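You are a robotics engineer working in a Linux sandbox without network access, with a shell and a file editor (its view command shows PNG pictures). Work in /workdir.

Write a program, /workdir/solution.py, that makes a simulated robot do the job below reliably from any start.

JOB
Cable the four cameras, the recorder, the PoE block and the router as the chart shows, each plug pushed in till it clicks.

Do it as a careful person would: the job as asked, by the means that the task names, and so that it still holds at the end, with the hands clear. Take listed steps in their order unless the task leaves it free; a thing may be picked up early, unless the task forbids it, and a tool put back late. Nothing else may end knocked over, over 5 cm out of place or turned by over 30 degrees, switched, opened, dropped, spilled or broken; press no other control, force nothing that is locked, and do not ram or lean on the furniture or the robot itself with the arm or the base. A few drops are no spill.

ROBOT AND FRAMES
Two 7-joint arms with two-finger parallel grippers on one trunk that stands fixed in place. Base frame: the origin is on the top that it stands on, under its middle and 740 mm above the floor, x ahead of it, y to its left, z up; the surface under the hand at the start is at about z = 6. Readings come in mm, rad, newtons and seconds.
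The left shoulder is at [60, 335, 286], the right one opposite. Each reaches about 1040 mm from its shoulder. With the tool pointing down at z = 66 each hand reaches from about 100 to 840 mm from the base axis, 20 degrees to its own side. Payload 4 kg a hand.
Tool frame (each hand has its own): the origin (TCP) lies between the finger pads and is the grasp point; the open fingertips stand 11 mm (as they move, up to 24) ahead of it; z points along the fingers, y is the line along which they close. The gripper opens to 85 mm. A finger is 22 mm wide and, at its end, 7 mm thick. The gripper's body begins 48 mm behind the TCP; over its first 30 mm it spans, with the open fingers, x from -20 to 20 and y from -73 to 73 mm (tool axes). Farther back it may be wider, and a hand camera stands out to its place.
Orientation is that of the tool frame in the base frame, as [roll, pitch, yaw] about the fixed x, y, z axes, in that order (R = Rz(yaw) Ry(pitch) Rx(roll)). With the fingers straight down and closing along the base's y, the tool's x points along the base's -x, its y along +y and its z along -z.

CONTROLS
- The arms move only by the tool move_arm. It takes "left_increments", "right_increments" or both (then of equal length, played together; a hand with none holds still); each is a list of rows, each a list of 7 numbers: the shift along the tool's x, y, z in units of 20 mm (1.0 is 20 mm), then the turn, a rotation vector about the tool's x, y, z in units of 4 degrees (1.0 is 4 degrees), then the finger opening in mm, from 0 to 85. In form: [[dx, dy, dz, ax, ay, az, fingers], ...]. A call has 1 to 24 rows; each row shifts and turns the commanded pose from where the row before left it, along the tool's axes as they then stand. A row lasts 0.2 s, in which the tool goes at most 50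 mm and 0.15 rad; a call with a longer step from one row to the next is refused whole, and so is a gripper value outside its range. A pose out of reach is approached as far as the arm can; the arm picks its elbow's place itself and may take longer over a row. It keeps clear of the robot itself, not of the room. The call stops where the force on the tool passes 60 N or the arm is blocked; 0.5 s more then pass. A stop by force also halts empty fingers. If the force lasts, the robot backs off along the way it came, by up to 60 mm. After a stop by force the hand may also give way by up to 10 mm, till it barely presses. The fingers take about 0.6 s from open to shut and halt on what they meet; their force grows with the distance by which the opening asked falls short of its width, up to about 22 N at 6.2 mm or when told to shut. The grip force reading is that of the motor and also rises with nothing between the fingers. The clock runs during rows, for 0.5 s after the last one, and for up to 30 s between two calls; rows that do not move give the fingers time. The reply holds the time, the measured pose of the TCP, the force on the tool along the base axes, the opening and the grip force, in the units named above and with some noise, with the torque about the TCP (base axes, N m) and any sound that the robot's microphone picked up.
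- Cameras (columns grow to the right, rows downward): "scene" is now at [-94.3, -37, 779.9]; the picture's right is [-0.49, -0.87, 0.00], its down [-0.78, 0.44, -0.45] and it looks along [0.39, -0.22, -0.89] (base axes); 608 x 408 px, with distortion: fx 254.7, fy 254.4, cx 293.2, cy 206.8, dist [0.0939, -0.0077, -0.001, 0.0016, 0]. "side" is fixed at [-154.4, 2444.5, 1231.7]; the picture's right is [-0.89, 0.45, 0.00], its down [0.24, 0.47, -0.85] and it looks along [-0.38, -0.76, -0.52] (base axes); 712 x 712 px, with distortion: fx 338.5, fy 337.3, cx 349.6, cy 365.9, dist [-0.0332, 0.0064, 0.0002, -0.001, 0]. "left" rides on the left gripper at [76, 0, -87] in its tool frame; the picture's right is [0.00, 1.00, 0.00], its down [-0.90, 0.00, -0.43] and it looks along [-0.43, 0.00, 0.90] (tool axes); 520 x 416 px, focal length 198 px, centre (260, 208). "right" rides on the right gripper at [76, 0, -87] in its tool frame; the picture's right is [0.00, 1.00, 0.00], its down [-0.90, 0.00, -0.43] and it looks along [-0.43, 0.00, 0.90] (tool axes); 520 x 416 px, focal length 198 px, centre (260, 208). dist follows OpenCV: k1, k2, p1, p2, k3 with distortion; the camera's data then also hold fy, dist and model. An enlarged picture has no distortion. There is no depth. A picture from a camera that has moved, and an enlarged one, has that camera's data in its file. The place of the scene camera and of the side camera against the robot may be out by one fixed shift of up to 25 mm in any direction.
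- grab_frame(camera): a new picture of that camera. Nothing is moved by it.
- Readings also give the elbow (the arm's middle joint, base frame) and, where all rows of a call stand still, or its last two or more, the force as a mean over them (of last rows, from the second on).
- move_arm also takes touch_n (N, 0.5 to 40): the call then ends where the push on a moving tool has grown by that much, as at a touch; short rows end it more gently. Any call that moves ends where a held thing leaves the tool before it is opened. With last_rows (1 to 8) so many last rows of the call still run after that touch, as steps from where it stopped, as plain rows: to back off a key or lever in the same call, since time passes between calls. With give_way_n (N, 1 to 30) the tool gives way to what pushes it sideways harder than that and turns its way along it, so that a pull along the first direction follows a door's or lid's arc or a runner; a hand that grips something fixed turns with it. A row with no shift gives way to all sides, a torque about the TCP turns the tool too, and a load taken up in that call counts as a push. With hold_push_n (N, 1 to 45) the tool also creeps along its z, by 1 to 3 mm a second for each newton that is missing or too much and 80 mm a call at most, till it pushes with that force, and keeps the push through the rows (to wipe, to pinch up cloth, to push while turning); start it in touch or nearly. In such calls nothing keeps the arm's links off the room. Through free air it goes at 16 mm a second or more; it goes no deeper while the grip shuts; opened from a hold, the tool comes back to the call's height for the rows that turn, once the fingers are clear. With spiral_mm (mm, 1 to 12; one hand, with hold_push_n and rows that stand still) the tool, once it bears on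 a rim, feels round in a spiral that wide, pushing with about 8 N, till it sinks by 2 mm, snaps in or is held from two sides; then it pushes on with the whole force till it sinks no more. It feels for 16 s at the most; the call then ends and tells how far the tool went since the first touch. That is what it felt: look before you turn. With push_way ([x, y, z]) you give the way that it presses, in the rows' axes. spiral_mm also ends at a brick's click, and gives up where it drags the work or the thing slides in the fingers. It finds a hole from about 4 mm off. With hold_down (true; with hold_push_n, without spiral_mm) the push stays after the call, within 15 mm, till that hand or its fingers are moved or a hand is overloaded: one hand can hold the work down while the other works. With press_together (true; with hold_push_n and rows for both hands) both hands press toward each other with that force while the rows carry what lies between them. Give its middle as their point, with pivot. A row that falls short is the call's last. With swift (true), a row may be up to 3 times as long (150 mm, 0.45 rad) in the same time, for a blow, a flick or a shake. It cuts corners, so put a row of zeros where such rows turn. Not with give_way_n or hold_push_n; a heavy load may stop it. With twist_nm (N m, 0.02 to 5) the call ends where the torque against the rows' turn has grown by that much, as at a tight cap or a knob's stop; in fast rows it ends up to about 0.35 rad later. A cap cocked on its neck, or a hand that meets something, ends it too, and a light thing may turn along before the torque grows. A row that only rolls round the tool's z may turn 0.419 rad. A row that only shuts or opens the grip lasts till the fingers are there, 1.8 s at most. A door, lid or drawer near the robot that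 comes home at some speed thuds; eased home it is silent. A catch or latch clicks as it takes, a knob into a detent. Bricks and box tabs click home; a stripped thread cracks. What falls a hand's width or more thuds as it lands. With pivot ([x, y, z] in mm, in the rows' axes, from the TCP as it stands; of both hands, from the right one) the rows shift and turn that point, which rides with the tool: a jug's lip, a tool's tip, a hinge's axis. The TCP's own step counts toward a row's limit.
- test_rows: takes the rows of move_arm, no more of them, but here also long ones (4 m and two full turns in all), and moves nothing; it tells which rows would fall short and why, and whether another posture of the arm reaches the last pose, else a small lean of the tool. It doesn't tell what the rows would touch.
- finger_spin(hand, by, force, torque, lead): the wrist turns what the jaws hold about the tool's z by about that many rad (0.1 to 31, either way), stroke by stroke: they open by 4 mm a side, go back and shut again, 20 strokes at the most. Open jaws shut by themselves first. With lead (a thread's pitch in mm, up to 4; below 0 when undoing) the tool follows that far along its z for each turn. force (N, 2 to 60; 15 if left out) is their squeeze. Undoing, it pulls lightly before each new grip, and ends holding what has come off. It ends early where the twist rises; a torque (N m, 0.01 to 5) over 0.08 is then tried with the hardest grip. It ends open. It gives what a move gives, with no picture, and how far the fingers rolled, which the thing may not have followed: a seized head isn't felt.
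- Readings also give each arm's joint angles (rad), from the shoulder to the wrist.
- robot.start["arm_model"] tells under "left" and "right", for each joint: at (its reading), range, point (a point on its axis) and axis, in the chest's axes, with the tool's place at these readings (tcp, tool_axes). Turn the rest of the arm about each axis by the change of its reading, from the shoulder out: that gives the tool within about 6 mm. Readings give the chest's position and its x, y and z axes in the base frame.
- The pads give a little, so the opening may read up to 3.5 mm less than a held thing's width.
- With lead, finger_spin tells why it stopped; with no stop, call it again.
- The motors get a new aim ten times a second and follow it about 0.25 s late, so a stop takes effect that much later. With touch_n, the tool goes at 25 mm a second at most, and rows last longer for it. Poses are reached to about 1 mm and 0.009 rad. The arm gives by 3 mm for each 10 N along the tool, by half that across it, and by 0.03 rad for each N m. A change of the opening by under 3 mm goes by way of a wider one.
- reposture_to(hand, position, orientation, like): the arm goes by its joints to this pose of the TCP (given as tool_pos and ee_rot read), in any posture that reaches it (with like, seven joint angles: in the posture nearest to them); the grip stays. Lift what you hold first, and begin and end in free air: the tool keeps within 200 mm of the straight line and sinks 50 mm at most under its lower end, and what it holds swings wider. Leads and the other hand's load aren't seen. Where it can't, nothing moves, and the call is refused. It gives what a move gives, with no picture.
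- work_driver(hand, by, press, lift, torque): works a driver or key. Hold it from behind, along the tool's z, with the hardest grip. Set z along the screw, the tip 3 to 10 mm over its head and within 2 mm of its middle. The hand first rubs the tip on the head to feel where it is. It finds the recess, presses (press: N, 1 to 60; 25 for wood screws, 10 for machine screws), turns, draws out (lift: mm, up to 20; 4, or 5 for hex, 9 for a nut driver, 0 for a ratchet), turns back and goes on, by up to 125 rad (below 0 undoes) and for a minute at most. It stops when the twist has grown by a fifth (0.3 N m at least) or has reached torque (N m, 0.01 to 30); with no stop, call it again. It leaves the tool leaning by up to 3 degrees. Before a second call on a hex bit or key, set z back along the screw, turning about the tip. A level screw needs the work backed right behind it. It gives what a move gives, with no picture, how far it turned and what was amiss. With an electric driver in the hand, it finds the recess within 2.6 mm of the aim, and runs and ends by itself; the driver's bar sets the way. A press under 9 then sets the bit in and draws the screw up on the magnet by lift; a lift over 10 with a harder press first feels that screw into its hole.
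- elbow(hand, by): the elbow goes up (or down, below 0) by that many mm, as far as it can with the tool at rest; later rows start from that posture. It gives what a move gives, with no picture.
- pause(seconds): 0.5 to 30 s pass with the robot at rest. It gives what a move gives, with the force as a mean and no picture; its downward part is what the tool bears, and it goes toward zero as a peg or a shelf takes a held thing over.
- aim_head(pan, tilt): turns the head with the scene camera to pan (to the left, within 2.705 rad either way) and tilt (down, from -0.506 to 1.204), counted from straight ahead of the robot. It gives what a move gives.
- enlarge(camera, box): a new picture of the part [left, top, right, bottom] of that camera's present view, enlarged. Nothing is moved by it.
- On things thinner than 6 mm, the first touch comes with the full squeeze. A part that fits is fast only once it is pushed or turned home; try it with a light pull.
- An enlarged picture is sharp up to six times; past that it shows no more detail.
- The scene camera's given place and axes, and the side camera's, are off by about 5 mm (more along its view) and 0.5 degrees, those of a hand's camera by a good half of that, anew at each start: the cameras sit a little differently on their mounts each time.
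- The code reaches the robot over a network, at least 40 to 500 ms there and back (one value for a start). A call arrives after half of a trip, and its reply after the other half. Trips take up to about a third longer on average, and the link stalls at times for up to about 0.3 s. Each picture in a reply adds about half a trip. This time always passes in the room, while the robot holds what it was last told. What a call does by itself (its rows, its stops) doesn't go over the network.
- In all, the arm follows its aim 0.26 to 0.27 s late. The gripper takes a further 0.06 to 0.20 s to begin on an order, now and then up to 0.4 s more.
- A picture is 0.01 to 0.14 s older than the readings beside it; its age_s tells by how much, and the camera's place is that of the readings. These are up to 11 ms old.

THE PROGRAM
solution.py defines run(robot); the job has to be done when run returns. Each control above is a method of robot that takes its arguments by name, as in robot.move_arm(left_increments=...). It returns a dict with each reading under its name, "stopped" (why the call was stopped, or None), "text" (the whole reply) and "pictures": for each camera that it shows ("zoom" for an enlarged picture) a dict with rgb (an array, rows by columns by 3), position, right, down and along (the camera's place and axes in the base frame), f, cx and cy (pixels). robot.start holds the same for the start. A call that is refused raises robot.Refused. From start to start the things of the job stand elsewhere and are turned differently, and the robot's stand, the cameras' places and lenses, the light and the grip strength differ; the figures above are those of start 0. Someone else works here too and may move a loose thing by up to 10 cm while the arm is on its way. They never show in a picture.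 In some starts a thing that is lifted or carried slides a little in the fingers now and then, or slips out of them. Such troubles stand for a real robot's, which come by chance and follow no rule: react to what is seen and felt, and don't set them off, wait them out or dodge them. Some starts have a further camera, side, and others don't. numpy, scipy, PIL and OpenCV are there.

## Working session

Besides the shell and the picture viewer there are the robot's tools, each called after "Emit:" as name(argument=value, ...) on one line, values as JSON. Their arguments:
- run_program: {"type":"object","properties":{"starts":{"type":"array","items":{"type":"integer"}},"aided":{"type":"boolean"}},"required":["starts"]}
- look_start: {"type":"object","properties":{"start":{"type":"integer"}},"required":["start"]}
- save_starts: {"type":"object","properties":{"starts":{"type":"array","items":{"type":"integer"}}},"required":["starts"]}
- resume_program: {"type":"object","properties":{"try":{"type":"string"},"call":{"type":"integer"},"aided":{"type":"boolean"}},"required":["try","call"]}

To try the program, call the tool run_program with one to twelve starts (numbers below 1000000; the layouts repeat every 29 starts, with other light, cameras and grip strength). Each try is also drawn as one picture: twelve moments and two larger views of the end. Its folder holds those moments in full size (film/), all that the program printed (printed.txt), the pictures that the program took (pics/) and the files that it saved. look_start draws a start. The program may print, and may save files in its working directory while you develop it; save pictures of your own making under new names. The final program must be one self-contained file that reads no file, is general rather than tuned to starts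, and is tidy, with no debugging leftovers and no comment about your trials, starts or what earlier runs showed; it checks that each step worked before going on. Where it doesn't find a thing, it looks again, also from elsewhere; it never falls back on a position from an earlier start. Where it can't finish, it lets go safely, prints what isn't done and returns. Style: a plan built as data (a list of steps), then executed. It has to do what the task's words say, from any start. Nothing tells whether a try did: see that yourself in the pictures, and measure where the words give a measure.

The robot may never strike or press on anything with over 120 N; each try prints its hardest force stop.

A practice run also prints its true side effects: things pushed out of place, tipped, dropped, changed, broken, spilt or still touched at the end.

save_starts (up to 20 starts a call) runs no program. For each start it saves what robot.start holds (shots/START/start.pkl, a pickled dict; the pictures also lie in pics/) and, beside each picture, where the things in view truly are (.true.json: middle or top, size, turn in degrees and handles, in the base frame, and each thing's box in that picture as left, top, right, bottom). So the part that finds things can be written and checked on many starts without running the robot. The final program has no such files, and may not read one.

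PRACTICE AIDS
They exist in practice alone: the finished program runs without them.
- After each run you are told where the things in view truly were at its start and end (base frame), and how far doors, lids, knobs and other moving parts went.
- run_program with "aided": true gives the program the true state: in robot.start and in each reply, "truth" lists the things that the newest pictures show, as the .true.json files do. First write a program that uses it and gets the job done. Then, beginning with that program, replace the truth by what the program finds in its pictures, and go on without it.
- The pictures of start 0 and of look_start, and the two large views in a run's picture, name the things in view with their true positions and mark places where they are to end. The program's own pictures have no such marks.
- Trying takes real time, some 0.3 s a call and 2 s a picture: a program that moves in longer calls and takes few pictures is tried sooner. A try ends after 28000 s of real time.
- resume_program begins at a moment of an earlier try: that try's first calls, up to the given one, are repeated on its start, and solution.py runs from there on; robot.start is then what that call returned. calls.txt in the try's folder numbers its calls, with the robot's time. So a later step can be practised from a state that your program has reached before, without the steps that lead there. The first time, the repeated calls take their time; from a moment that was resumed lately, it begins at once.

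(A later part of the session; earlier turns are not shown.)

```bash
cd /workdir; cat src/c_plugs.py src/c_sockets.py src/d_arm.py
```

```text
# ---------------------------------------------------------------- the leads
# A plug's origin is in its middle.

TIP, SEATED = 22.3, 12.5   # the plug's tip, and how far that goes into a port
BOOT = -3.5                # the middle of the block that the fingers hold

# Each lead's colour against the bench's, as logarithms of red, green and blue, and the cue for its edges.
Colour = namedtuple('Colour', 'tint cue')
COLOURS = {'white': Colour((0.37, 0.34, 0.29), 2 * BRIGHT),
           'black': Colour((-1.0, -1.03, -1.06), -BRIGHT),
           'red': Colour((0.06, -0.78, -0.85), np.array([0.8, -0.4, -0.4])),
           'orange': Colour((0.25, -0.28, -0.79), np.array([0.7, 0.0, -0.7])),
           'pink': Colour((0.33, -0.11, 0.01), np.array([1.6, -1.2, -0.4])),
           'purple': Colour((-0.35, -0.67, -0.14), np.array([0.2, -1.4, 1.2]))}
SHADES = (0, -0.25, -0.45)   # the bench itself, and shadows on it


def with_latch(pattern, spacing):
    pattern.edge((22.4, -2.6, 5.3), (22.4, 2.6, 5.3), -X, Z, BRIGHT, spacing / 2)
    for side in (1, -1):
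        pattern.edge((12.3, side * 2.93, 5.5), (22, side * 2.93, 5.2), -side * Y, Z, BRIGHT, spacing)
        pattern.edge((11.9, side * 1.9, 5.6), (11.9, side * 2.7, 5.6), X, Z, BRIGHT, spacing / 2)
        pattern.edge((3.5, side * 1.6, 7.6), (11.5, side * 1.6, 5.9), -side * Y, Z, BRIGHT, spacing)
    return pattern.edge((2.7, -1.3, 7.6), (2.7, 1.3, 7.6), X, Z, BRIGHT, spacing / 3)


def with_ribs(pattern, cue, spacing):
    for side in (1, -1):
        pattern.edge((-11, side * 5.1, 0), (-22, side * 3.5, 0), -side * Y, Z, cue, spacing)
        pattern.edge((-25, side * 2.35, 0), (-33, side * 2.35, 0), -side * Y, Z, cue, spacing)
    return pattern


def boot_pattern(colour, spacing, half_width=6.6, top=4.8):
    """A plug's coloured part, which looks much the same whichever way up it lies."""
    cue, pattern = COLOURS[colour].cue, Pattern()
    for side in (1, -1):
        pattern.edge((-7.5, side * half_width, top - 1.5), (3, side * half_width, top - 1.5), -side * Y, Z, cue, spacing * 0.7)
        pattern.edge((3.3, side * (half_width - 2), top), (3.3, side * (half_width - 0.6), top), -X, Z, cue, spacing / 4)
    return with_ribs(pattern, cue, spacing)


def plug_pattern(colour, spacing):
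    return with_latch(boot_pattern(colour, spacing), spacing)


def held_pattern(colour):
    """What shows of a plug between the fingers, where its boot lies in their shade."""
    pattern = with_ribs(with_latch(Pattern(), 1.0), COLOURS[colour].cue, 2.5)
    for side in (1, -1):
        pattern.edge((3.3, side * 2.5, 4.8), (3.3, side * 5.0, 4.8), -X, Z, -BRIGHT, 0.6)
    return pattern


def lead_masks(view, plan):
    """Where on the plan each colour shows."""
    logs, shown = plan.of(view)
    coarse = max(1, round(1.5 / plan.grain))
    levels = np.clip((logs[::coarse, ::coarse] - 2.3) * 75, 0, 255).astype(np.uint8)
    bench = cv2.resize(cv2.medianBlur(levels, 41), logs.shape[1::-1]) / 75 + 2.3
    misfits = []
    for tint in [*SHADES, *(colour.tint for colour in COLOURS.values())]:
        off = logs - bench - tint
        misfits.append(off.var(-1) / 0.06 ** 2 + off.mean(-1) ** 2 / 0.2 ** 2)
    nearest = np.argmin(misfits, 0)
    return {name: (nearest == index) & shown for index, name in enumerate(COLOURS, len(SHADES))}


def find_plugs(view, plan, mask, colour):
    """(score, pose) for each plug of that colour that lies on the plan, the plainest first."""
    solid = ndimage.binary_fill_holes(ndimage.binary_closing(mask, iterations=2))
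    width = ndimage.distance_transform_edt(solid) * plan.grain
    peaks = np.argwhere((width == ndimage.maximum_filter(width, round(11 / plan.grain))) & (width > 3.5) & (width < 10))
    pattern, tried, found = plug_pattern(colour, 2.0), [], []
    for peak in sorted(peaks, key=lambda cell: -width[tuple(cell)]):
        middle = plan.points[tuple(peak)]
        if len(tried) == 8 or any(np.linalg.norm(middle - other) < 7 for other in tried):
            continue
        tried.append(middle)
        guesses = [Pose.at(middle, heading).ahead(-BOOT) for heading in range(0, 360, 10)]
        guesses.sort(key=lambda pose: -pattern.scores([view], pose, np.zeros((1, 6)), 2.0)[0])
        other = next(pose for pose in guesses if abs(wrapped(pose.heading - guesses[0].heading)) > 35)
        found.append(max((pattern.fit([view], guess, (5, 4, 0, 0, 0, 15), (1.8, 1.1), 96)[::-1]
                          for guess in (guesses[0], other)), key=lambda entry: entry[0]))
    plugs = []
    for score, pose in sorted(found, key=lambda entry: -entry[0]):
        flanks = min(plan.value(solid, pose(grid((-8, 1), y))).mean() for y in ((3, 6), (-5, -2)))
        cable = plan.value(solid, pose(grid((-40, -12), (-1, 2)))).mean()
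        apart = all((np.abs(other.inverse()(pose(BOOT * X))[:2]) > (36, 8)).any() for _, other in plugs)
        if score > 0.3 and flanks > 0.55 and cable > 0.4 and apart:
            plugs.append((score, pose))
    return plugs


# ---------------------------------------------------------------- the bullet cameras' loose sockets
# A socket's origin is in its face, on the line along which a plug goes in.

SOCKETS = {'camera B': 'B', 'camera C': 'C'}
SOCKET_AXIS = 8.6
LABEL = np.array([11.6, 0, 11.2])
SOCKET = (Pattern()
          .panel((LABEL[0] - 7.5, LABEL[0] + 7.5), (-7.5, 7.5), LABEL[2], YELLOW, 1.2)
          .edge((3, -8, 10.6), (3, 8, 10.6), X, Z, BRIGHT, 1.0))
NOTCH = (Pattern()   # the top of its opening, with the slot for the latch
         .panel(0, (-1.9, 1.9), (5.3, 7.2), -BRIGHT, 0.5, '+lr')
         .edge((0, 3.6, 4.1), (0, 5.5, 4.1), -Z, -X, -BRIGHT, 0.4)
         .edge((0, -3.6, 4.1), (0, -5.5, 4.1), -Z, -X, -BRIGHT, 0.4))


def yellow(tints):
    return (tints @ YELLOW > 0.55) & (tints[..., 0] - tints[..., 1] < 0.33)


def label_mask(view, plan):
    logs, shown = plan.of(view)
    return yellow(logs - np.median(logs[shown], 0)) & shown


def letter_on(view, socket):
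    """B has a bar across its middle, where C is open."""
    def shade(x, y):
        return view.sample(view.logs(), socket(LABEL + np.stack(np.meshgrid(x, y, [0]), -1)[:, :, 0]))[..., :2].mean()
    paper, stem = shade([-4, 0, 4], [-5.5, 5.5]), shade([-2, 0, 2], [1.6, 2.2])
    note('letter', paper, stem, shade([0, 0.4, 0.8], [-1.4, -0.6, 0.2]))  #dev
    return 'B' if shade([0, 0.4, 0.8], [-1.4, -0.6, 0.2]) < (paper + stem) / 2 else 'C'


def find_sockets(view, row):
    """The poses of the sockets that lie with their labels up, by their letters."""
    plan = Plan(row.p[:2] + (-70, -20), row.p[:2] + (200, 182), SOCKET_AXIS + LABEL[2], 0.5)
    patches, count = ndimage.label(ndimage.binary_fill_holes(ndimage.binary_closing(label_mask(view, plan), iterations=2)))
    found = []
    for index in range(1, count + 1):
        points = plan.points[patches == index]
        if 90 < len(points) * plan.grain ** 2 < 400:
            guesses = [Pose.at(points.mean(0), heading).ahead(*-LABEL) for heading in range(0, 360, 10)]
            guess = max(guesses, key=lambda pose: SOCKET.scores([view], pose, np.zeros((1, 6)), 1.5)[0])
            pose, score = SOCKET.fit([view], guess, (2, 2, 0, 0, 0, 8), (1.5, 0.8), 96)
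            note('socket', row.inverse() * pose, score)  #dev
            if score > 0.35:
                found.append((score, letter_on(view, pose), pose))
    return {letter: pose for _, letter, pose in sorted(found, key=lambda entry: entry[0])}


# ---------------------------------------------------------------- the arms

FRAME, FOCAL = np.array([520, 416]), 198.2
HAND_BALLS = np.array([[76, 0, -87, 25], [-30, 0, -120, 25], [45, 0, -165, 25], [0, 0, -125, 40],
                       [0, 38, -55, 22], [0, -38, -55, 22], [0, 20, -20, 15], [0, -20, -20, 15],
                       [0, 10, 10, 11], [0, -10, 10, 11]], float)
MAST_BALLS = np.array([[-z / 9, 0, z, 45] for z in range(0, 800, 60)], float)


def balls(points, tool):
    """The arm as balls (x, y, z, radius), from its shoulder to its hand."""
    joints = [points[1], points[3], points[5], tool([0, 0, -165])]
    links = np.vstack([np.linspace(a, b, n) for a, b, n in zip(joints, joints[1:], (7, 6, 4))])
    return np.vstack([np.column_stack([links, np.full(len(links), 46.0)]),
                      np.column_stack([tool(HAND_BALLS[:, :3]), HAND_BALLS[:, 3]])])


def gap_between(a, b):
    return (np.linalg.norm(a[:, None, :3] - b[None, :, :3], axis=2) - a[:, None, 3] - b[None, :, 3]).min()


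class Arm:
    def __init__(self, cell, name):
        self.cell, self.name = cell, name
        self.chain = Chain(cell.reply['arm_model'][name], np.array(cell.reply['chest position']))
        self.side = np.sign(self.chain.shoulder[1])
        self.opening = float(np.clip(self.reading('opening'), 0, 85))
        self.correction, self.shift = Pose(), np.zeros(3)
        self.other, self.parked = None, False
        self.row = None        # the row's pose by this arm's readings
        self.load = None       # the pose of what it holds, in the tool's frame
        self.aim = self.pose   # the commanded pose; the hand lands a little off it, anew with each move

    def reading(self, what):
        return np.array(self.cell.reply[f'{self.name}_{what}'], float)

    @property
    def pose(self):
        return Pose(self.reading('tool_pos'), Rotation.from_euler('xyz', self.reading('ee_rot')).as_matrix())

    @property
    def joints(self):
        return self.reading('joint angles')

    def body(self, q=None):
        points, _, tool = self.chain.forward(self.joints if q is None else q)
        return balls(points, tool)

    # ------------------------------------------------------------ planning

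    def pedestal(self):
        return np.array([[*self.chain.shoulder[:2], z, 48] for z in range(40, 300, 60)])

    def margin(self, states, other):
        """The least room (mm) along the states, to the surroundings, the robot and the joints' ends."""
        least, hand = 40.0, len(HAND_BALLS)
        fixed = np.vstack([MAST_BALLS, self.other.pedestal(), other])
        own = self.pedestal()
        for q, points, tool, miss in states:
            body = balls(points, tool)[2:]
            ends = np.minimum(q - self.chain.low, self.chain.high - q) * [200, 200, 200, 500, 200, 200, 200]
            least = min(least, gap_between(body, fixed) - 10, gap_between(body[-hand - 4:], own) - 10,
                        40 - 10 * miss, ends.min() - 5)
            if self.cell.row is not None:
                gaps = room_at(self.cell.row.inverse()(body[:, :3])) - body[:, 3]
                least = min(least, gaps[:-hand].min() - 15, 40 + 10 * gaps[-hand:].min())
            if least < -30:
                break
        return least

    def swing(self, postures):
        """The states on the way through the postures, by the joints."""
        for start, end in zip(postures, postures[1:]):
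            for q in np.linspace(start, end, 3 + int(np.abs(end - start).max() * 6))[1:]:
                points, _, tool = self.chain.forward(q)
                yield q, points, tool, max(0.0, 110 - tool.p[2])

    def ratings(self, route, other):
        """(margin along the route, posture) for postures at the route's start."""
        for swivel, flipped in itertools.product((0, -15, 15, -30, 30, -45, 45), (True, False)):
            q = self.chain.posture(route[0], swivel, flipped)
            if q is not None:
                yield self.margin(self.chain.follow(q, route), other) - (swivel / 20) ** 2, q

    def postures(self, route, other):
        return sorted(self.ratings(route, other), key=lambda entry: -entry[0])

    def can(self, route):
        """Whether some posture has room for the route, once the other arm is out of the way."""
        ends = (self.chain.posture(pose, 0, False) for pose in route)
        if not all(q is not None and q[3] < self.chain.high[3] - 0.04 for q in ends):
            return False
        other = self.other.body() if self.other.parked else self.other.pedestal()
        return any(margin > 8 for margin, _ in self.ratings(route, other))

    # ------------------------------------------------------------ moving

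    def move(self, *route, mm=40, rest=0, opening=None, **options):
        """Goes along the route in straight lines, mm to a row, and rests for some rows; tells if nothing stopped it."""
        self.opening, self.parked = self.opening if opening is None else float(opening), False
        poses, rows, stopped = [self.aim], [], None
        for start, goal in zip((self.aim, *route), route):
            for step in start.towards(goal, mm, min(7.0, max(2.0, mm / 4))):
                change = poses[-1].inverse() * step
                shift = np.round(change.p / 20, 2)   # the robot takes rows to two decimals
                swing = np.round(np.degrees(Rotation.from_matrix(change.R).as_rotvec()) / 4, 2)
                rows.append([*shift.tolist(), *swing.tolist(), self.opening])
                poses.append(poses[-1] * Pose(shift * 20, Rotation.from_rotvec(np.radians(swing * 4)).as_matrix()))
        rows += [[0.0] * 6 + [self.opening]] * rest
        for first in range(0, len(rows), 24):
            stopped = self.cell.call('move_arm', **{f'{self.name}_increments': rows[first:first + 24]}, **options)['stopped']
            if stopped:
                note('   stopped', self.name, re.sub('.*hand.: ', '', stopped)[:60], self.pose, self.reading('contact_force'))  #dev
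                break
        self.aim = poses[-1]
        if stopped:
            row = re.search(r'row (\d+)', stopped)
            row = first + int(row[1]) if row else len(poses)
            touched = 'asked' in stopped and row < len(poses)
            self.aim = poses[row - 1].nearest_towards(poses[row], self.pose) if touched else self.pose
        if route:
            off = self.aim.inverse() * self.pose
            self.aim = self.aim.between(self.pose, 0.2 if np.linalg.norm(off.p) < 2.5 and angle_of(off.R) < 1.5 else 1)
        return not stopped

    def nudge(self, *route, force, mm=20, opening=None):
        """Goes slowly along the route till it meets that force; tells whether it got to the end."""
        return self.move(*route, mm=mm, opening=opening, touch_n=force)

    def grip(self, opening, rows=4):
        self.move(opening=opening, rest=rows)
        return float(self.reading('opening'))

    def travel(self, *route, then=(), mm=40, opening=None):
        """Goes through free air along the route, in a posture that also suits the poses that come then."""
        other = self.other.body()
        margin = self.margin(self.chain.follow(self.joints, [*route, *then]), other)
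        note('   travel', self.name, route[-1], 'margin', margin)  #dev
        if margin < np.clip(self.margin(self.chain.follow(self.joints, [self.pose]), other) - 3, -5, 12):
            route = self.change_posture(route, then, margin, other)
        if not self.move(*route, mm=mm, rest=1, opening=opening) or np.linalg.norm(self.pose.p - route[-1].p) > 12:
            raise Trouble(f'the {self.name} hand did not get where it was sent')

    def change_posture(self, route, then, margin, other):
        """Takes a better posture, high over the route's start, if there is one, and gives the route that is left."""
        here, choices = self.pose, []
        first = next((i for i, pose in enumerate(route) if np.linalg.norm((pose.p - here.p)[:2]) > 1), len(route) - 1)
        aloft = [q for _, q in self.postures([hand_at((400, self.side * 250, 480))], other)]
        for height, cost in ((140, 0), (280, 3)):
            start, station = (pose.at_height(max(pose.p[2], height)) for pose in (here, route[first]))
            rise = list(self.chain.follow(self.joints, [start]))
            risen, rising = rise[-1][0], self.margin(rise[2:], other) + 15
            for better, q in self.postures([station, *route[first:], *then], other)[:6]:
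                by = [min(aloft, key=lambda via: np.linalg.norm(via - end)) for end in (risen, q)]
                for way in ([risen, q], [risen, by[0], q], [risen, *by, q]):
                    room = min(better, rising, self.margin(list(self.swing(way))[1:], other) + 8)
                    choices.append((min(room, 28) - cost - 3 * np.abs(np.diff(way, axis=0)).max(1).sum(), room, start, way))
                    if room > min(better, 28) - 1:
                        break
            if any(room > 26 for _, room, _, _ in choices):
                break
        choices = [choice for choice in choices if choice[1] > max(margin + 4, 0)]
        if not choices:
            if margin < 0:
                raise Trouble(f'the {self.name} arm has no room for its way')
            return route
        _, room, start, way = max(choices, key=lambda choice: choice[0])
        note('   reposture', self.name, way[-1], len(way), room)  #dev
        self.move(start)
        for q in way[1:]:
            self.swing_to(q)
        return route[first:]

    def swing_to(self, q, splits=3):
        """Goes to the posture by the joints, in parts where the robot refuses the whole."""
        pose, half = self.chain.forward(q)[2], (self.joints + q) / 2
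        path = np.array([tool.p for _, _, tool, _ in self.swing([self.joints, q])])
        chord = np.linspace(self.pose.p, pose.p, len(path) + 1)[1:]
        if np.linalg.norm(path - chord, axis=1).max() < 170 and path[:, 2].min() > chord[:, 2].min() - 40 or not splits:
            try:
                self.cell.call('reposture_to', hand=self.name, position=pose.p.tolist(), like=q.tolist(),
                               orientation=Rotation.from_matrix(pose.R).as_euler('xyz').tolist())
                self.aim = self.pose
                return
            except Trouble:
                if not splits:
                    raise
        self.swing_to(half, splits - 1)
        self.swing_to(q, splits - 1)

    def park(self):
        """Goes up and out to its own side."""
        if not self.parked:
            risen = self.pose.at_height(max(self.pose.p[2], 150))
            spot = (350, 480, 380) if self.side > 0 else (370, -330, 380)
            goals = [hand_at(spot, heading) for heading in (0, -40, 40, -80, 80)]
            self.travel(risen, max(goals, key=lambda goal: min(25, self.margin(
                self.chain.follow(self.joints, [risen, goal]), self.other.body()))))
            self.parked = True

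    # ------------------------------------------------------------ looking

    def view(self, picture):
        return View(picture, float(self.reading('opening')), self.correction, self.shift)

    def look(self, target, width):
        """An enlarged picture that spans about width (mm) at the target."""
        seen = (self.pose * CAMERA * self.correction).inverse()(target)
        half = np.clip(width / np.linalg.norm(seen) * FOCAL / FRAME[0], 1 / 6, 1) * FRAME / 2
        middle = np.clip(seen[:2] / max(seen[2], 1.0) * FOCAL + FRAME / 2, half, FRAME - half)
        box = np.round(np.concatenate([middle - half, middle + half])).astype(int).tolist()
        return self.view(self.cell.call('enlarge', camera=self.name, box=box)['pictures']['zoom'])

    def learn_camera(self):
        """Looks at the recorder from several sides to learn how the camera sits, and where the row is."""
        row = self.cell.row
        middle = row(RECORDER_MARKS[[0, -1]].mean(0))
        poses = [hand_at(middle + offset, heading, lean) for offset, heading, lean in (
            ((40, 80, 110), 0, 0), ((20, 0, 75), -45, 0), ((10, 0, 95), 0, 14), ((20, 0, 75), 45, 0), ((40, -80, 110), 0, 0))]
        self.travel(self.pose.at_height(max(self.pose.p[2], 220)), poses[0].at_height(220), then=poses, opening=85)
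        views, offsets = [], []
        for pose in poses:
            self.travel(pose)
            views.append(self.look(middle, 215))
            keep(views[-1], f'{self.name}_cal')  #dev
            offsets.append((self.pose * CAMERA).p - views[-1].given.p)
        self.shift = np.mean(offsets, 0)
        self.correction, self.row = calibrate([View(view.picture, 85, shift=self.shift) for view in views], row)
        self.cell.row = self.row
```

```bash
cd /workdir; cat src/e_scene.py src/f_holds.py src/z_exp.py src/y_dev.py dev/build.sh
```

```text
# ---------------------------------------------------------------- what lies on the bench

PLAIN = 0.4   # a lower score may not be a plug at all


class Scene:
    """The leads that one view from above shows within a rectangle."""

    def __init__(self, view, row, low, high, grain):
        self.view, self.row, self.plan = view, row, Plan(low, high, 5.0, grain)
        spots = row.inverse()(self.plan.points)
        self.open = (room_at(spots + 20 * Z) > 2) & (spots[..., 1] < 330) & view.shows(self.plan.points)
        self.masks = {name: mask & self.open for name, mask in lead_masks(view, self.plan).items()}
        self.masks['white'] &= spots[..., 0] < -3   # farther back lie the cameras' own white cables

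    def plugs(self, colour):
        """(score, pose) for each plug of that colour that isn't in a port, the plainest first."""
        found = find_plugs(self.view, self.plan, self.masks[colour], colour)
        return [(score, plug) for score, plug in found if not self.in_port(plug)]

    def in_port(self, plug):
        for port in PORTS.values():
            boot = self.view.cast(self.row(port - (TIP - SEATED - BOOT) * X), 5)
            if np.linalg.norm(boot - plug(BOOT * X)) < 9 and abs(wrapped(plug.heading - self.row.heading)) < 20:
                return True
        bench = np.median(self.view.sample(self.view.logs(), self.plan.points[::10, ::10]), (0, 1))
        label = plug.at_height(SOCKET_AXIS + LABEL[2])(grid((15, 27), (-6, 7)))
        return yellow(self.view.sample(self.view.logs(), label[None]) - bench).mean() > 0.25

    def lead(self, colour):
        """The points of a lead, without stray specks."""
        patches, _ = ndimage.label(self.taken([colour]), np.ones((3, 3)))
        sizes = np.bincount(patches.ravel()) * self.plan.grain ** 2
        return self.plan.points[(patches > 0) & (sizes[patches] > 150)]

    def is_left(self, colour, plug):
        """Whether the plug ends the left leg of its U."""
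        return plug.inverse()(self.lead(colour))[:, 1].sum() < 0

    def taken(self, colours):
        """Where one of those leads lies."""
        size = max(2, round(2 / self.plan.grain))
        return ndimage.binary_opening(np.any([self.masks[colour] for colour in colours], 0), np.ones((size, size)))

    def covered(self, pose, x, y, but=None):
        """How many square mm of a rectangle about the pose lie on leads."""
        return self.plan.value(self.taken(set(COLOURS) - {but}), pose(grid(x, y))).sum()

    def lying_on(self, colour):
        """For each other lead, how many square mm of it lie in the breaks of this one."""
        size = round(12 / self.plan.grain)
        own, bridged = np.zeros_like(self.open, np.uint8), np.zeros_like(self.open)
        own[tuple(np.round((self.lead(colour)[:, :2] - self.plan.low) / self.plan.grain).astype(int).T)] = 1
        for heading in range(0, 180, 15):
            reach = np.round(size * turn(Z, heading)[:2, 0]).astype(int)
            line = cv2.line(np.zeros((2 * size + 1,) * 2, np.uint8), (size - reach).tolist(), (size + reach).tolist(), 1)
            bridged |= cv2.morphologyEx(own, cv2.MORPH_CLOSE, line) > 0
        return {other: (bridged & self.taken([other])).sum() * self.plan.grain ** 2 for other in COLOURS if other != colour}

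    def trace(self, colour, plug):
        """Poses along the cable behind a plug, 5 mm apart and facing the plug."""
        middle = ndimage.gaussian_filter(self.masks[colour].astype(np.float32), 2 / self.plan.grain)
        poses = [plug.level().ahead(-22)]
        while len(poses) < 24:
            ways = [poses[-1] * Pose.at((0, 0, 0), bend) for bend in (0, -4, 4, -8, 8, -13, 13, -19, 19)]
            scores = [self.plan.value(middle, way(np.outer([-4, -7, -10, -14, -18], X))).mean() for way in ways]
            if max(scores) < 0.2:
                break
            poses.append(ways[np.argmax(scores)].ahead(-5))
        return poses[1:]


# ---------------------------------------------------------------- holding things

# The hand's pose in the thing's frame, the fingers' opening before and after, and how much higher they may grip.
Grip = namedtuple('Grip', 'hold opening width slack')

HOLDER_LEAN, JOIN_LEAN = -32, 27   # the hands that join a socket and a plug lean away from each other
LOW, OVER_CABLES = 0.8, 5.5        # heights of the fingertips over the bench


def tips_at(point, lean, width):
    """The hand's pose when its fingers, shut on that width, end over the point and reach down to it."""
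    return hand_at(point, 0, lean).moved(z=11 * abs(np.sin(np.radians(lean)))).ahead(z=-fingertips(width))


def plug_hold(lean):
    """The hand's pose in a plug's frame: as low as the bench allows, and just clear of a port's face."""
    front = min(3.5 + max(lean, 0) / 10, 7.5 + 29 * np.tan(np.radians(lean)))
    return tips_at((front - 11 * np.cos(np.radians(lean)), 0, LOW - 5), lean, 13)


def socket_hold(lean):
    """The hand's pose in a socket's frame; all leans share the spot on which the pads press."""
    return hand_at((14, 0, 17 - SOCKET_AXIS), 0, lean).ahead(z=6.5 - fingertips(21))


def lean_of(load):
    return np.degrees(np.arctan2(load.R[2, 0], -load.R[0, 0]))


def lying(plug):
    """A plug's pose as it is gripped: level, and on the bench unless it plainly lies on something."""
    return plug.level().at_height(plug.p[2] if plug.p[2] > 7 else 5)


def boot_grip(scene, plug, colour, lean):
    """A grip on the plug's boot, or None if something lies on it or leaves the fingers no room."""
    plug, hold = lying(plug), plug_hold(lean)
    if scene.covered(plug, (-17, 2), (-5, 6), but=colour) > 20:
        return None
    tips = hold([0, 0, fingertips(13)])
    x = tips[0] + np.array([-12.5, 12.5])
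    for opening in (28, 23, 19):
        lane = opening / 2 + 8
        if scene.covered(plug, x, (9, lane)) + scene.covered(plug, x, (1 - lane, -8)) < 8:
            return Grip(hold, opening, 13, max(2, 1.3 - tips[2]))
    if lean == 0 or plug.p[2] > 9:
        raised = max(0, OVER_CABLES - LOW + 5 - plug.p[2])
        return Grip(hold.moved(z=raised), 19, 13, max(1.5, 1.3 - tips[2] - raised))
    return None


def cable_grip(scene, plug, colour, lean):
    """A grip on the cable behind the plug, where it lies most free."""
    def crowding(entry):
        index, place = entry
        return index + scene.covered(place, (-14, 15), (-16, 17), but=colour)

    places = scene.trace(colour, plug)[2:]
    if not places:
        return None
    _, place = min(enumerate(places), key=crowding)
    return Grip(lying(plug).inverse() * place.at_height(0) * tips_at((0, 0, LOW), lean, 5), 16, 5, 2.5)


def take(arm, thing, grip, shut=0):
    """Comes down on a thing and shuts the fingers on it."""
    hand = thing * grip.hold
    arm.nudge(hand.moved(z=30), hand.moved(z=14), force=5, opening=grip.opening)
    if not arm.nudge(hand, force=3, mm=2.5):
        note('touched', arm.pose.p - hand.p)  #dev
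        arm.move(arm.pose.moved(z=1.2))
    if arm.pose.p[2] - hand.p[2] > grip.slack:
        raise Trouble("something lay in the fingers' way")
    width = arm.grip(shut, 5)
    note('take', arm.name, width, arm.pose.p - hand.p, arm.reading('contact_force'))  #dev
    if not -2.5 < width - grip.width < 2.5:
        raise Trouble('the fingers did not shut on the thing as they should')
    arm.load = arm.pose.inverse() * thing


def see_held(arm, colour):
    """Measures how the plug sits in the fingers, and makes sure that it can go into a port like that."""
    pattern, lean = held_pattern(colour), lean_of(arm.load)
    expected = arm.pose * Pose(arm.load.p * (1, 0, 1), hand_at((0, 0, 0), 0, lean).R.T)
    view = arm.look(expected([8, 0, 0]), 85)
    keep(view, 'held_' + colour, load=(arm.load.p, arm.load.R))  #dev
    pose, score = pattern.fit([view], expected, (7, 1.5, 2, 0, 12, 3), (1.2, 0.6))
    pose, share = pattern.refine([view], pose, expected, (3, 1, 1.5, 1, 8, 2))
    ray = expected(8 * X) - view.camera.p
    pose = pose.moved(*0.75 * ray * (ray @ (expected(8 * X) - pose(8 * X))) / (ray @ ray))   # one view hardly tells distance
    front = (pose.inverse() * arm.pose)([[-11, 0, fingertips(13)], [-11, 0, fingertips(13) - 30]])[:, 0].max()
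    note('held', colour, expected.inverse() * pose, score, share, 'front', front)  #dev
    if share < 0.25 or front > TIP - SEATED - 0.7 or not 11 < arm.reading('opening') < 15.5:
        raise Trouble(f'the {colour} plug does not sit well in the fingers')
    arm.load = arm.pose.inverse() * pose
    return view


def put_down(arm, height):
    """Lowers what the hand holds until it rests; gives the height at which it does."""
    def lowered(z):
        return arm.aim.moved(z=min(0, z - (arm.pose * arm.load).p[2]))

    if arm.nudge(lowered(height + 14), force=5):
        arm.nudge(lowered(height - 1), force=2.5, mm=2.5)
    return (arm.pose * arm.load).p[2]


def let_go(arm):
    arm.grip(min(85, max(arm.opening, arm.reading('opening') + 9)))
    arm.load = None
    arm.nudge(arm.aim.moved(z=45), force=8)


# ---------------------------------------------------------------- pushing a plug in

class Port:
    """An opening for a plug; that of a held socket goes with the hand that holds it."""

    def __init__(self, pose, holder=None):
        self.holder, self.place = holder, holder.pose.inverse() * pose if holder else pose

    @property
    def pose(self):
        return self.holder.pose * self.place if self.holder else self.place


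def tip_in(arm, port):
    return (port.pose.inverse() * arm.pose * arm.load)(TIP * X)


def tip_to(arm, port, depth, y=0.0, z=0.0):
    return port.pose.ahead(depth - TIP, y, z) * arm.load.inverse()


def poke(arm, port, y, z):
    """Pushes the plug lightly against that spot of the port; tells whether it went in and locked."""
    clicks, tip = arm.cell.clicks, tip_in(arm, port)
    clear = np.clip(tip[0], -4.5, 0) - 2.5
    way = [tip_to(arm, port, clear, *tip[1:]), tip_to(arm, port, clear, y, z)]
    if port.holder:   # a stop by force would make the holder give way, so the arms' own give limits this push
        arm.move(*way, tip_to(arm, port, 4, y, z), mm=2.5, rest=3)
        note('probe', np.array([y, z]), tip_in(arm, port), arm.reading('contact_force'), port.holder.reading('contact_force'))  #dev
        way = []
    if way or port.pose.R[:, 0] @ arm.reading('contact_force') > -4.5:
        arm.nudge(*way, tip_to(arm, port, SEATED + 4, y, z), force=7, mm=1.5)
        note('poke', np.array([y, z]), tip_in(arm, port), arm.reading('contact_force'), arm.cell.clicks - clicks)  #dev
    if not 11 < arm.reading('opening') < 15.5:
        raise Trouble('the plug slipped from the fingers')
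    if tip_in(arm, port)[0] > 4 and arm.cell.clicks == clicks:
        arm.nudge(tip_to(arm, port, SEATED + 6, y, z), force=13, mm=1.5)
        note('harder', tip_in(arm, port), arm.reading('contact_force'), arm.cell.clicks - clicks)  #dev
    depth = tip_in(arm, port)[0]
    if arm.cell.clicks > clicks and depth > SEATED - 4:
        return True
    if depth > 4 and not arm.nudge(tip_to(arm, port, depth - 8, y, z), force=8, mm=1):
        note('holds', tip_in(arm, port), arm.reading('contact_force'), arm.cell.clicks - clicks)  #dev
        arm.nudge(tip_to(arm, port, depth, y, z), force=12, mm=1.5)
        return depth > SEATED - 2.5
    return False


def push_in(arm, sight):
    """Tries the spots where the hole most likely is, till the plug clicks; sight() looks and gives the port."""
    steps = np.arange(-4, 4.1, 0.2)
    y, z = np.meshgrid(steps, steps, indexing='ij')
    likely, untried = (1 + (y / 1.0) ** 2 + (z / 1.6) ** 2) ** -2.5, np.ones_like(y)
    for _ in range(4):
        port = sight()
        for _ in range(7):
            best = ndimage.gaussian_filter(likely * untried, 2.5).argmax()
            if poke(arm, port, y.flat[best], z.flat[best]):
                return
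            _, hit_y, hit_z = tip_in(arm, port)
            untried *= 1 - 0.92 * np.exp(-((y - hit_y) / 0.65) ** 4 - ((z - hit_z) / 0.65) ** 4)
        untried **= 0.6
        arm.nudge(tip_to(arm, port, -10), force=8, mm=4)
    raise Trouble('the plug did not click')

def run(robot):
    job=Job(robot); c=job.cell; L,R=c.left,c.right
    job.learn(); row=job.row; R.park()
    view,socket,other=job.find_socket('camera C'); note('other',other and row.inverse()*other)
    goal=row*Pose((8,70,SOCKET_AXIS)); lean=10
    route=[p*socket_hold(lean) for p in (socket.moved(z=45),socket,socket.moved(z=35),goal.moved(z=30),goal)]+[goal*socket_hold(-26)]
    L.travel(route[0].at_height(150),route[0],then=route[1:],opening=34)
    views=[view,L.look(socket(LABEL),120)]; keep(views[1],'near')
    socket,score=SOCKET.fit(views,socket,(6,4,8,15,15,10),(1.5,0.8)); note('near',row.inverse()*socket,score)
    socket=socket.level().at_height(socket.p[2] if socket.p[2]>SOCKET_AXIS+2 else SOCKET_AXIS)
    take(L,socket,Grip(socket_hold(lean),32,21,3))
    L.load=Pose(L.load.p*(1,0,1),socket_hold(lean).R.T)
    def shot(n):
        keep(L.look((L.pose*L.load)([10,0,-25]),200),n); note(n,row.inverse()*L.pose*L.load,L.reading('contact_force'),L.reading('opening'))
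    for z in (15,35,55):
        L.nudge(socket.moved(z=z)*L.load.inverse(),force=20); L.move(rest=2); shot('up%d'%z)
    top=socket.moved(z=55)
    for u in (.2,.4,.6,.8,1):
        L.nudge(top.between(goal.moved(z=30),u)*L.load.inverse(),force=20); L.move(rest=2); shot('fw%d'%(u*10))
    note('height',put_down(L,SOCKET_AXIS)); shot('down')
    s=L.aim*L.load
    L.nudge(*(s*socket_hold(a) for a in np.linspace(lean,HOLDER_LEAN,7)[1:]),force=15,mm=12); L.load=L.pose.inverse()*s; shot('leant')
    L.move(rest=12,hold_push_n=20,push_way=(L.pose.R.T@-Z).tolist()); note(c.reply['text'][:60]); shot('pushed')
    L.move(rest=3); shot('still')
    L.aim=L.pose; L.move(L.aim.moved(z=1),rest=3); shot('plus1')

class Cell:
    def __init__(self, robot):
        self.robot, self.reply, self.row = robot, robot.start, None
        LOG[:]=[self]
        self.left, self.right = Arm(self,'left'), Arm(self,'right')
        self.left.other, self.right.other = self.right, self.left
    def call(self, control, **a):
        reply = getattr(self.robot, control)(**a)
        if control!='enlarge': self.reply = reply
        return reply
#!/bin/bash
# usage: build.sh [main parts...]
cd /workdir; cat src/a_base.py src/b_pattern.py src/c_things.py src/c_plugs.py src/c_sockets.py src/d_arm.py "$@" > solution.py; python3 -m py_compile solution.py
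```

```bash
cd /workdir; sed -n 1,280p src/g_job.py
```

```text
# ---------------------------------------------------------------- the job

# The chart: each lead's colour and its two ports, the left one first.
CHART = {'white': ('camera A', 'recorder PoE 1'),
         'red': ('camera B', 'recorder PoE 2'),
         'orange': ('camera C', 'recorder PoE 3'),
         'black': ('recorder LAN', 'router 1'),
         'purple': ('router 2', 'PoE block uplink'),
         'pink': ('PoE block 1', 'camera D')}

Step = namedtuple('Step', 'colour port')
Lead = namedtuple('Lead', 'boots points under')   # as it lies, in the row's frame; under: how much of each lead lies on it

TILES = (-430, -160, 110)                       # three views along the row show the whole bench
SOCKET_PLACE = (8, 87, SOCKET_AXIS)             # where a socket is held, as far forward as its cable reaches
STANDBY = Pose.at((-150, -30, 75), dip=20)      # where its plug waits meanwhile


def place_of(port):
    return np.array(PORTS.get(port, SOCKET_PLACE), float)


def carried(start, goal, swing, height):
    """A plug's way from the bench, turning by swing, and down to the goal."""
    return [Pose.at(start.p + (goal.p - start.p) * u, start.heading + swing * u, goal.angles[1] * u).at_height(height)
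            for u in np.linspace(0, 1, 2 + int(abs(swing) / 60))] + [goal]


def looks_at(plug, lean):
    """The hand's poses for a look from above and one from behind."""
    return [hand_at(plug.level()([55, 0, 0]), plug.heading, min(lean, 0)).at_height(128),
            (plug.level() * plug_hold(lean)).moved(z=45)]


def hindrance(colour, lead, other_colour, other):
    """How much it hinders to plug a lead in while the other one still lies loose."""
    left, right = (place_of(port)[1] for port in CHART[colour])
    around = np.linspace(0, np.pi, 60)
    depth = np.sqrt(180 ** 2 - (0.6 * (left - right)) ** 2)
    loop = np.column_stack([-depth * np.sqrt(np.abs(np.sin(around))), right + (left - right) * np.cos(around / 2) ** 2])

    def nearness(points, reach):
        return np.clip(2 - np.linalg.norm(loop[:, None] - points[:, :2], axis=2).min(0) / reach, 0, 1)

    return (3 * nearness(other.boots, 18).sum() + nearness(other.points[::20], 8).max(initial=0)
            + min(lead.under[other_colour] / 12, 4))


EXP = False  #dev
class Cell:
    """The robot, and what it last reported."""

    def __init__(self, robot):
        self.robot, self.reply, self.row, self.clicks = robot, robot.start, None, 0
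        LOG[:] = [self]  #dev
        self.left, self.right = Arm(self, 'left'), Arm(self, 'right')
        self.left.other, self.right.other = self.right, self.left

    def call(self, control, **arguments):
        try:
            reply = getattr(self.robot, control)(**arguments)
        except self.robot.Refused as refusal:
            note('   refused', str(refusal)[:200])  #dev
            raise Trouble(f'the robot refused {control}') from refusal
        self.n = getattr(self, "n", 0) + 1  #dev
        if control != 'enlarge':
            self.reply = reply
        if reply.get('heard') not in (None, 'snap'): note('   HEARD', reply.get('heard'))  #dev
        self.clicks += 'snap' in str(reply.get('heard'))
        return reply


class Job:
    def __init__(self, robot):
        self.cell = Cell(robot)
        self.seated = set()   # the ports that have their plugs
        self.last_seen = {}   # colour: where along the row its loose plugs last lay

    @property
    def row(self):
        return self.cell.row

    def port(self, name):
        return self.row * Pose(place_of(name))

    def anchor(self, colour):
        """The port that one end of the lead is in already, if any."""
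        return next((self.port(end) for end in CHART[colour] if end in self.seated), None)

    def arms_for(self, y):
        """Both arms, the one that suits that y better first."""
        return sorted((self.cell.left, self.cell.right), key=lambda arm: arm.side * (100 - y) + 100 * arm.parked)

    # ------------------------------------------------------------ getting to know the bench

    def learn(self):
        arms = self.cell.left, self.cell.right
        for heading in (0, 25, -25):
            if all(arm.row is None for arm in arms):
                self.cell.row = find_row([arm.look(arm.pose([0, 0, 200]), 2000) for arm in arms])
            note('row', self.row)  #dev
            try:
                for arm in arms:
                    if arm.row is None:
                        arm.other.park()
                        arm.learn_camera()
                return
            except Trouble as trouble:
                note('TROUBLE', trouble)  #dev
                for arm in arms:
                    arm.travel(arm.pose.at_height(350), hand_at((450, 200 * arm.side - 50, 350), heading))
        raise Trouble('the recorder was not found')

    def survey(self, y):
        """Looks down on the bench in front of the row, about that y along it."""
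        middle = self.row([-130, np.clip(y, TILES[0], TILES[-1]), 0])
        arm = self.arms_for(middle[1])[0]
        arm.other.park()
        arm.travel(arm.pose.at_height(max(arm.pose.p[2], 150)), hand_at(middle + (45, 0, 290)), opening=85)
        view = arm.look(middle, 500)
        keep(view, 'survey')  #dev
        return Scene(view, self.row, middle[:2] - (190, 250), middle[:2] + (190, 250), 1.0)

    def loose_plugs(self, scene, colour):
        """(score, pose) for the lead's loose plugs."""
        ports = [self.port(end).inverse() for end in CHART[colour] if end in self.seated and end in PORTS]
        return [(score, plug) for score, plug in scene.plugs(colour) if score > 0.5 or not any(
            (np.abs(port(plug(BOOT * X))[:2]) < (45, 9)).all() for port in ports)][:2 - (self.anchor(colour) is not None)]

    def find_plug(self, colour, port):
        """The scene, and the loose plug in it that is to go into the port."""
        left, y, choices = port == CHART[colour][0], self.last_seen.get(colour, 0), []
        for centre in [y, *sorted(TILES, key=lambda tile: abs(tile - y))]:
            scene = self.survey(centre)
            plugs = self.loose_plugs(scene, colour)
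            note('plugs', colour, [(round(score, 2), self.row.inverse() * plug) for score, plug in plugs])  #dev
            if len(plugs) == 2 and plugs[1][0] > PLAIN:
                choices.append((1, scene, max((plug for _, plug in plugs), key=lambda plug: plug.p[1] * (left - 0.5))))
            choices += [(score, scene, plug) for score, plug in plugs
                        if self.anchor(colour) is not None or scene.is_left(colour, plug) == left]
            if plugs and plugs[0][0] > PLAIN:
                break
        if not choices:
            raise Trouble(f'no loose {colour} plug was found')
        _, scene, plug = max(choices, key=lambda choice: choice[0])
        self.last_seen[colour] = self.row.inverse()(plug.p)[1]
        return scene, plug

    # ------------------------------------------------------------ fetching a plug

    def swing(self, plug, colour, port):
        """How far the plug is to turn on its way, so that its lead ends without a loop."""
        heading, anchor = wrapped(plug.heading - self.row.heading), self.anchor(colour)
        if anchor is None:
            return -heading
        bent = 90 if plug.p[1] > anchor.p[1] else 270
        return (0 if port == CHART[colour][0] else 360) - (bent + wrapped(heading - bent))

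    def way_to(self, plug, colour, port):
        goal = self.row * STANDBY if port in SOCKETS else self.port(port).ahead(-TIP - 10)
        return carried(plug, goal, self.swing(plug, colour, port), 110 if self.anchor(colour) is None else 70)

    def whole_way(self, plug, colour, port):
        """All the poses that a plug takes, from the bench into the port."""
        return [lying(plug), *self.way_to(plug, colour, port), self.port(port).ahead(SEATED - TIP)]

    def choose(self, plug, colour, port):
        """An arm and a lean with which the plug can be picked up and taken into the port, or None."""
        way = self.whole_way(plug, colour, port)
        choices = [(self.cell.right, JOIN_LEAN)] if port in SOCKETS else [
            (arm, lean) for lean in (0, -10, 12, -17) for arm in self.arms_for((plug.p[1] + way[-1].p[1]) / 2)]
        return next(((arm, lean) for arm, lean in choices
                     if arm.can([*looks_at(plug, lean), *(pose * plug_hold(lean) for pose in way)])), None)

    def reach(self, plug):
        """An arm and a lean with which the plug can at least be picked up."""
        for lean, arm in itertools.product((0, -12, 15, -25, 28), self.arms_for(plug.p[1])):
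            if arm.can([*looks_at(plug, lean), lying(plug) * plug_hold(lean)]):
                return arm, lean
        raise Trouble('no hand reaches the plug')

    def inspect(self, arm, plug, colour, lean, way):
        """Looks closely at a plug; gives the scene around it, its pose, and whether its latch is up."""
        above, behind = looks_at(plug, lean)
        arm.other.park()
        arm.travel(arm.pose.at_height(max(arm.pose.p[2], 150)), above.at_height(150), above, opening=28,
                   then=[behind, *(pose * plug_hold(lean) for pose in way)])
        middle = plug([-20, 0, 0])
        views = [arm.look(middle, 210)]
        keep(views[0], 'above_' + colour, guess=(plug.p, plug.R))  #dev
        scene = Scene(views[0], self.row, middle[:2] - 85, middle[:2] + 85, 0.5)
        near = [pose for _, pose in self.loose_plugs(scene, colour) if np.linalg.norm(pose.p - plug.p) < 25
                and abs(wrapped(pose.heading - plug.heading)) < 30]
        if not near:
            raise Trouble(f'the {colour} plug is no longer where it was seen')
        arm.move(looks_at(near[0], lean)[1], rest=1)
        views.append(arm.look(near[0].p, 90))
        keep(views[1], 'behind_' + colour, guess=(near[0].p, near[0].R))  #dev
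        pattern = plug_pattern(colour, 1.2)
        plug, score = pattern.fit(views, near[0].moved(z=3), (5, 4, 6, 15, 15, 8), (1.5, 0.7))
        plug, share = pattern.refine(views, plug, plug, (5, 5, 5, 10, 10, 10))
        latch = with_latch(Pattern(), 1.2).scores(views, plug, np.zeros((1, 6)), 0.7)[0]
        note('inspect', colour, self.row.inverse() * plug, score, share, latch)  #dev
        return scene, plug, latch > 0.25

    def fetch(self, colour, port):
        """Picks up a plug, latch up, and brings it near the port; gives the arm that holds it."""
        missed = None
        for _ in range(5):
            wide, plug = self.find_plug(colour, port)
            choice = self.choose(plug, colour, port)
            arm, lean = choice or self.reach(plug)
            note('choice', arm.name, lean, bool(choice), 'swing', self.swing(plug, colour, port))  #dev
            way = self.whole_way(plug, colour, port) if choice else [lying(plug)]
            scene, plug, upright = self.inspect(arm, plug, colour, lean, way)
            by_boot = upright and (missed is None or np.linalg.norm(plug.p - missed.p) > 12)
            grip = boot_grip(scene, plug, colour, lean)
            note('grip', grip and grip.opening, by_boot)  #dev
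            try:
                if choice and by_boot and grip:
                    take(arm, lying(plug), grip)
                    break
                self.relay(arm, wide, scene, plug, colour, port, by_boot)
            except Trouble as trouble:
                note('TROUBLE', trouble)  #dev
                self.recover()
                missed = plug if by_boot else None
        else:
            raise Trouble(f'the {colour} plug could not be picked up')
        if not arm.nudge(arm.aim.moved(z=25), force=9):
            raise Trouble(f'the {colour} plug is caught')
        see_held(arm, colour)
        if port in SOCKETS and lean_of(arm.load) < JOIN_LEAN - 6:
            raise Trouble(f'the {colour} plug has turned in the fingers')
        self.carry(arm, self.way_to(lying(plug), colour, port))
        self.last_seen[colour] = place_of(port)[1]
        return arm

    def carry(self, arm, way):
        """Takes what the hand holds along the way, pulling only lightly."""
        if not arm.nudge(*(pose * arm.load.inverse() for pose in way), force=9):
            raise Trouble('the lead was caught on its way')

    def relay(self, arm, wide, scene, plug, colour, port, by_boot):
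        """Moves a plug to a clear place, from which it can be taken into its port."""
        start = lying(plug)
        grips = (grip(scene, plug, colour, lean) for grip in (boot_grip, cable_grip)[not by_boot:] for lean in (0, -12, 15, -25, 28))
        grip = next((grip for grip in grips if grip and arm.can([start.moved(z=45) * grip.hold, start * grip.hold])), None)
        if grip is None:
            raise Trouble(f'the {colour} lead offers no grip')
        drawn = start.moved(z=4).ahead(-40) if grip.width < 13 else start
        for spot in self.clear_spots(wide, plug, colour, port):
            way = carried(drawn, spot.moved(z=15), wrapped(spot.heading - start.heading), 60)
            route = [pose * grip.hold for pose in (start.moved(z=45), start, drawn, *way, spot)]
            if arm.can(route) and self.choose(spot, colour, port):
                break
        else:
            raise Trouble(f'there is no clear place for the {colour} plug')
        note('RELAY', grip.opening, grip.width, 'to', self.row.inverse() * spot)  #dev
        arm.travel(route[0], then=route[1:])
        take(arm, start, grip)
        self.carry(arm, [start.moved(z=4), drawn.at_height(start.p[2] + 4), *way])
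        put_down(arm, 5.5)
        let_go(arm)
        self.last_seen[colour] = self.row.inverse()(spot.p)[1]

    def clear_spots(self, scene, plug, colour, port):
        """Poses at which a plug would lie free, the best for its way to the port first."""
        room = ndimage.distance_transform_edt(~scene.taken(set(COLOURS) - {colour}) & scene.open) * scene.plan.grain
        goal, swing, anchor = self.port(port).ahead(-75), self.swing(plug, colour, port), self.anchor(colour)
        points = scene.plan.points[::12, ::12].reshape(-1, 3)
        points = points[np.abs(self.row.inverse()(points)[:, 0] + 120) < 75]
        if anchor is not None:
            points = points[np.abs(np.linalg.norm(points - anchor([-60, 0, 0]), axis=1) - 140) < 90]
        spots = []
        for part in (1, 0.7, 0.4):
            facing = Pose.at((0, 0, 0), plug.heading + np.clip(swing * part, -130, 130))
            clear = scene.plan.value(room, points[:, None] + facing(np.outer([-30, -18, -5, 8], X))).min(1)
```

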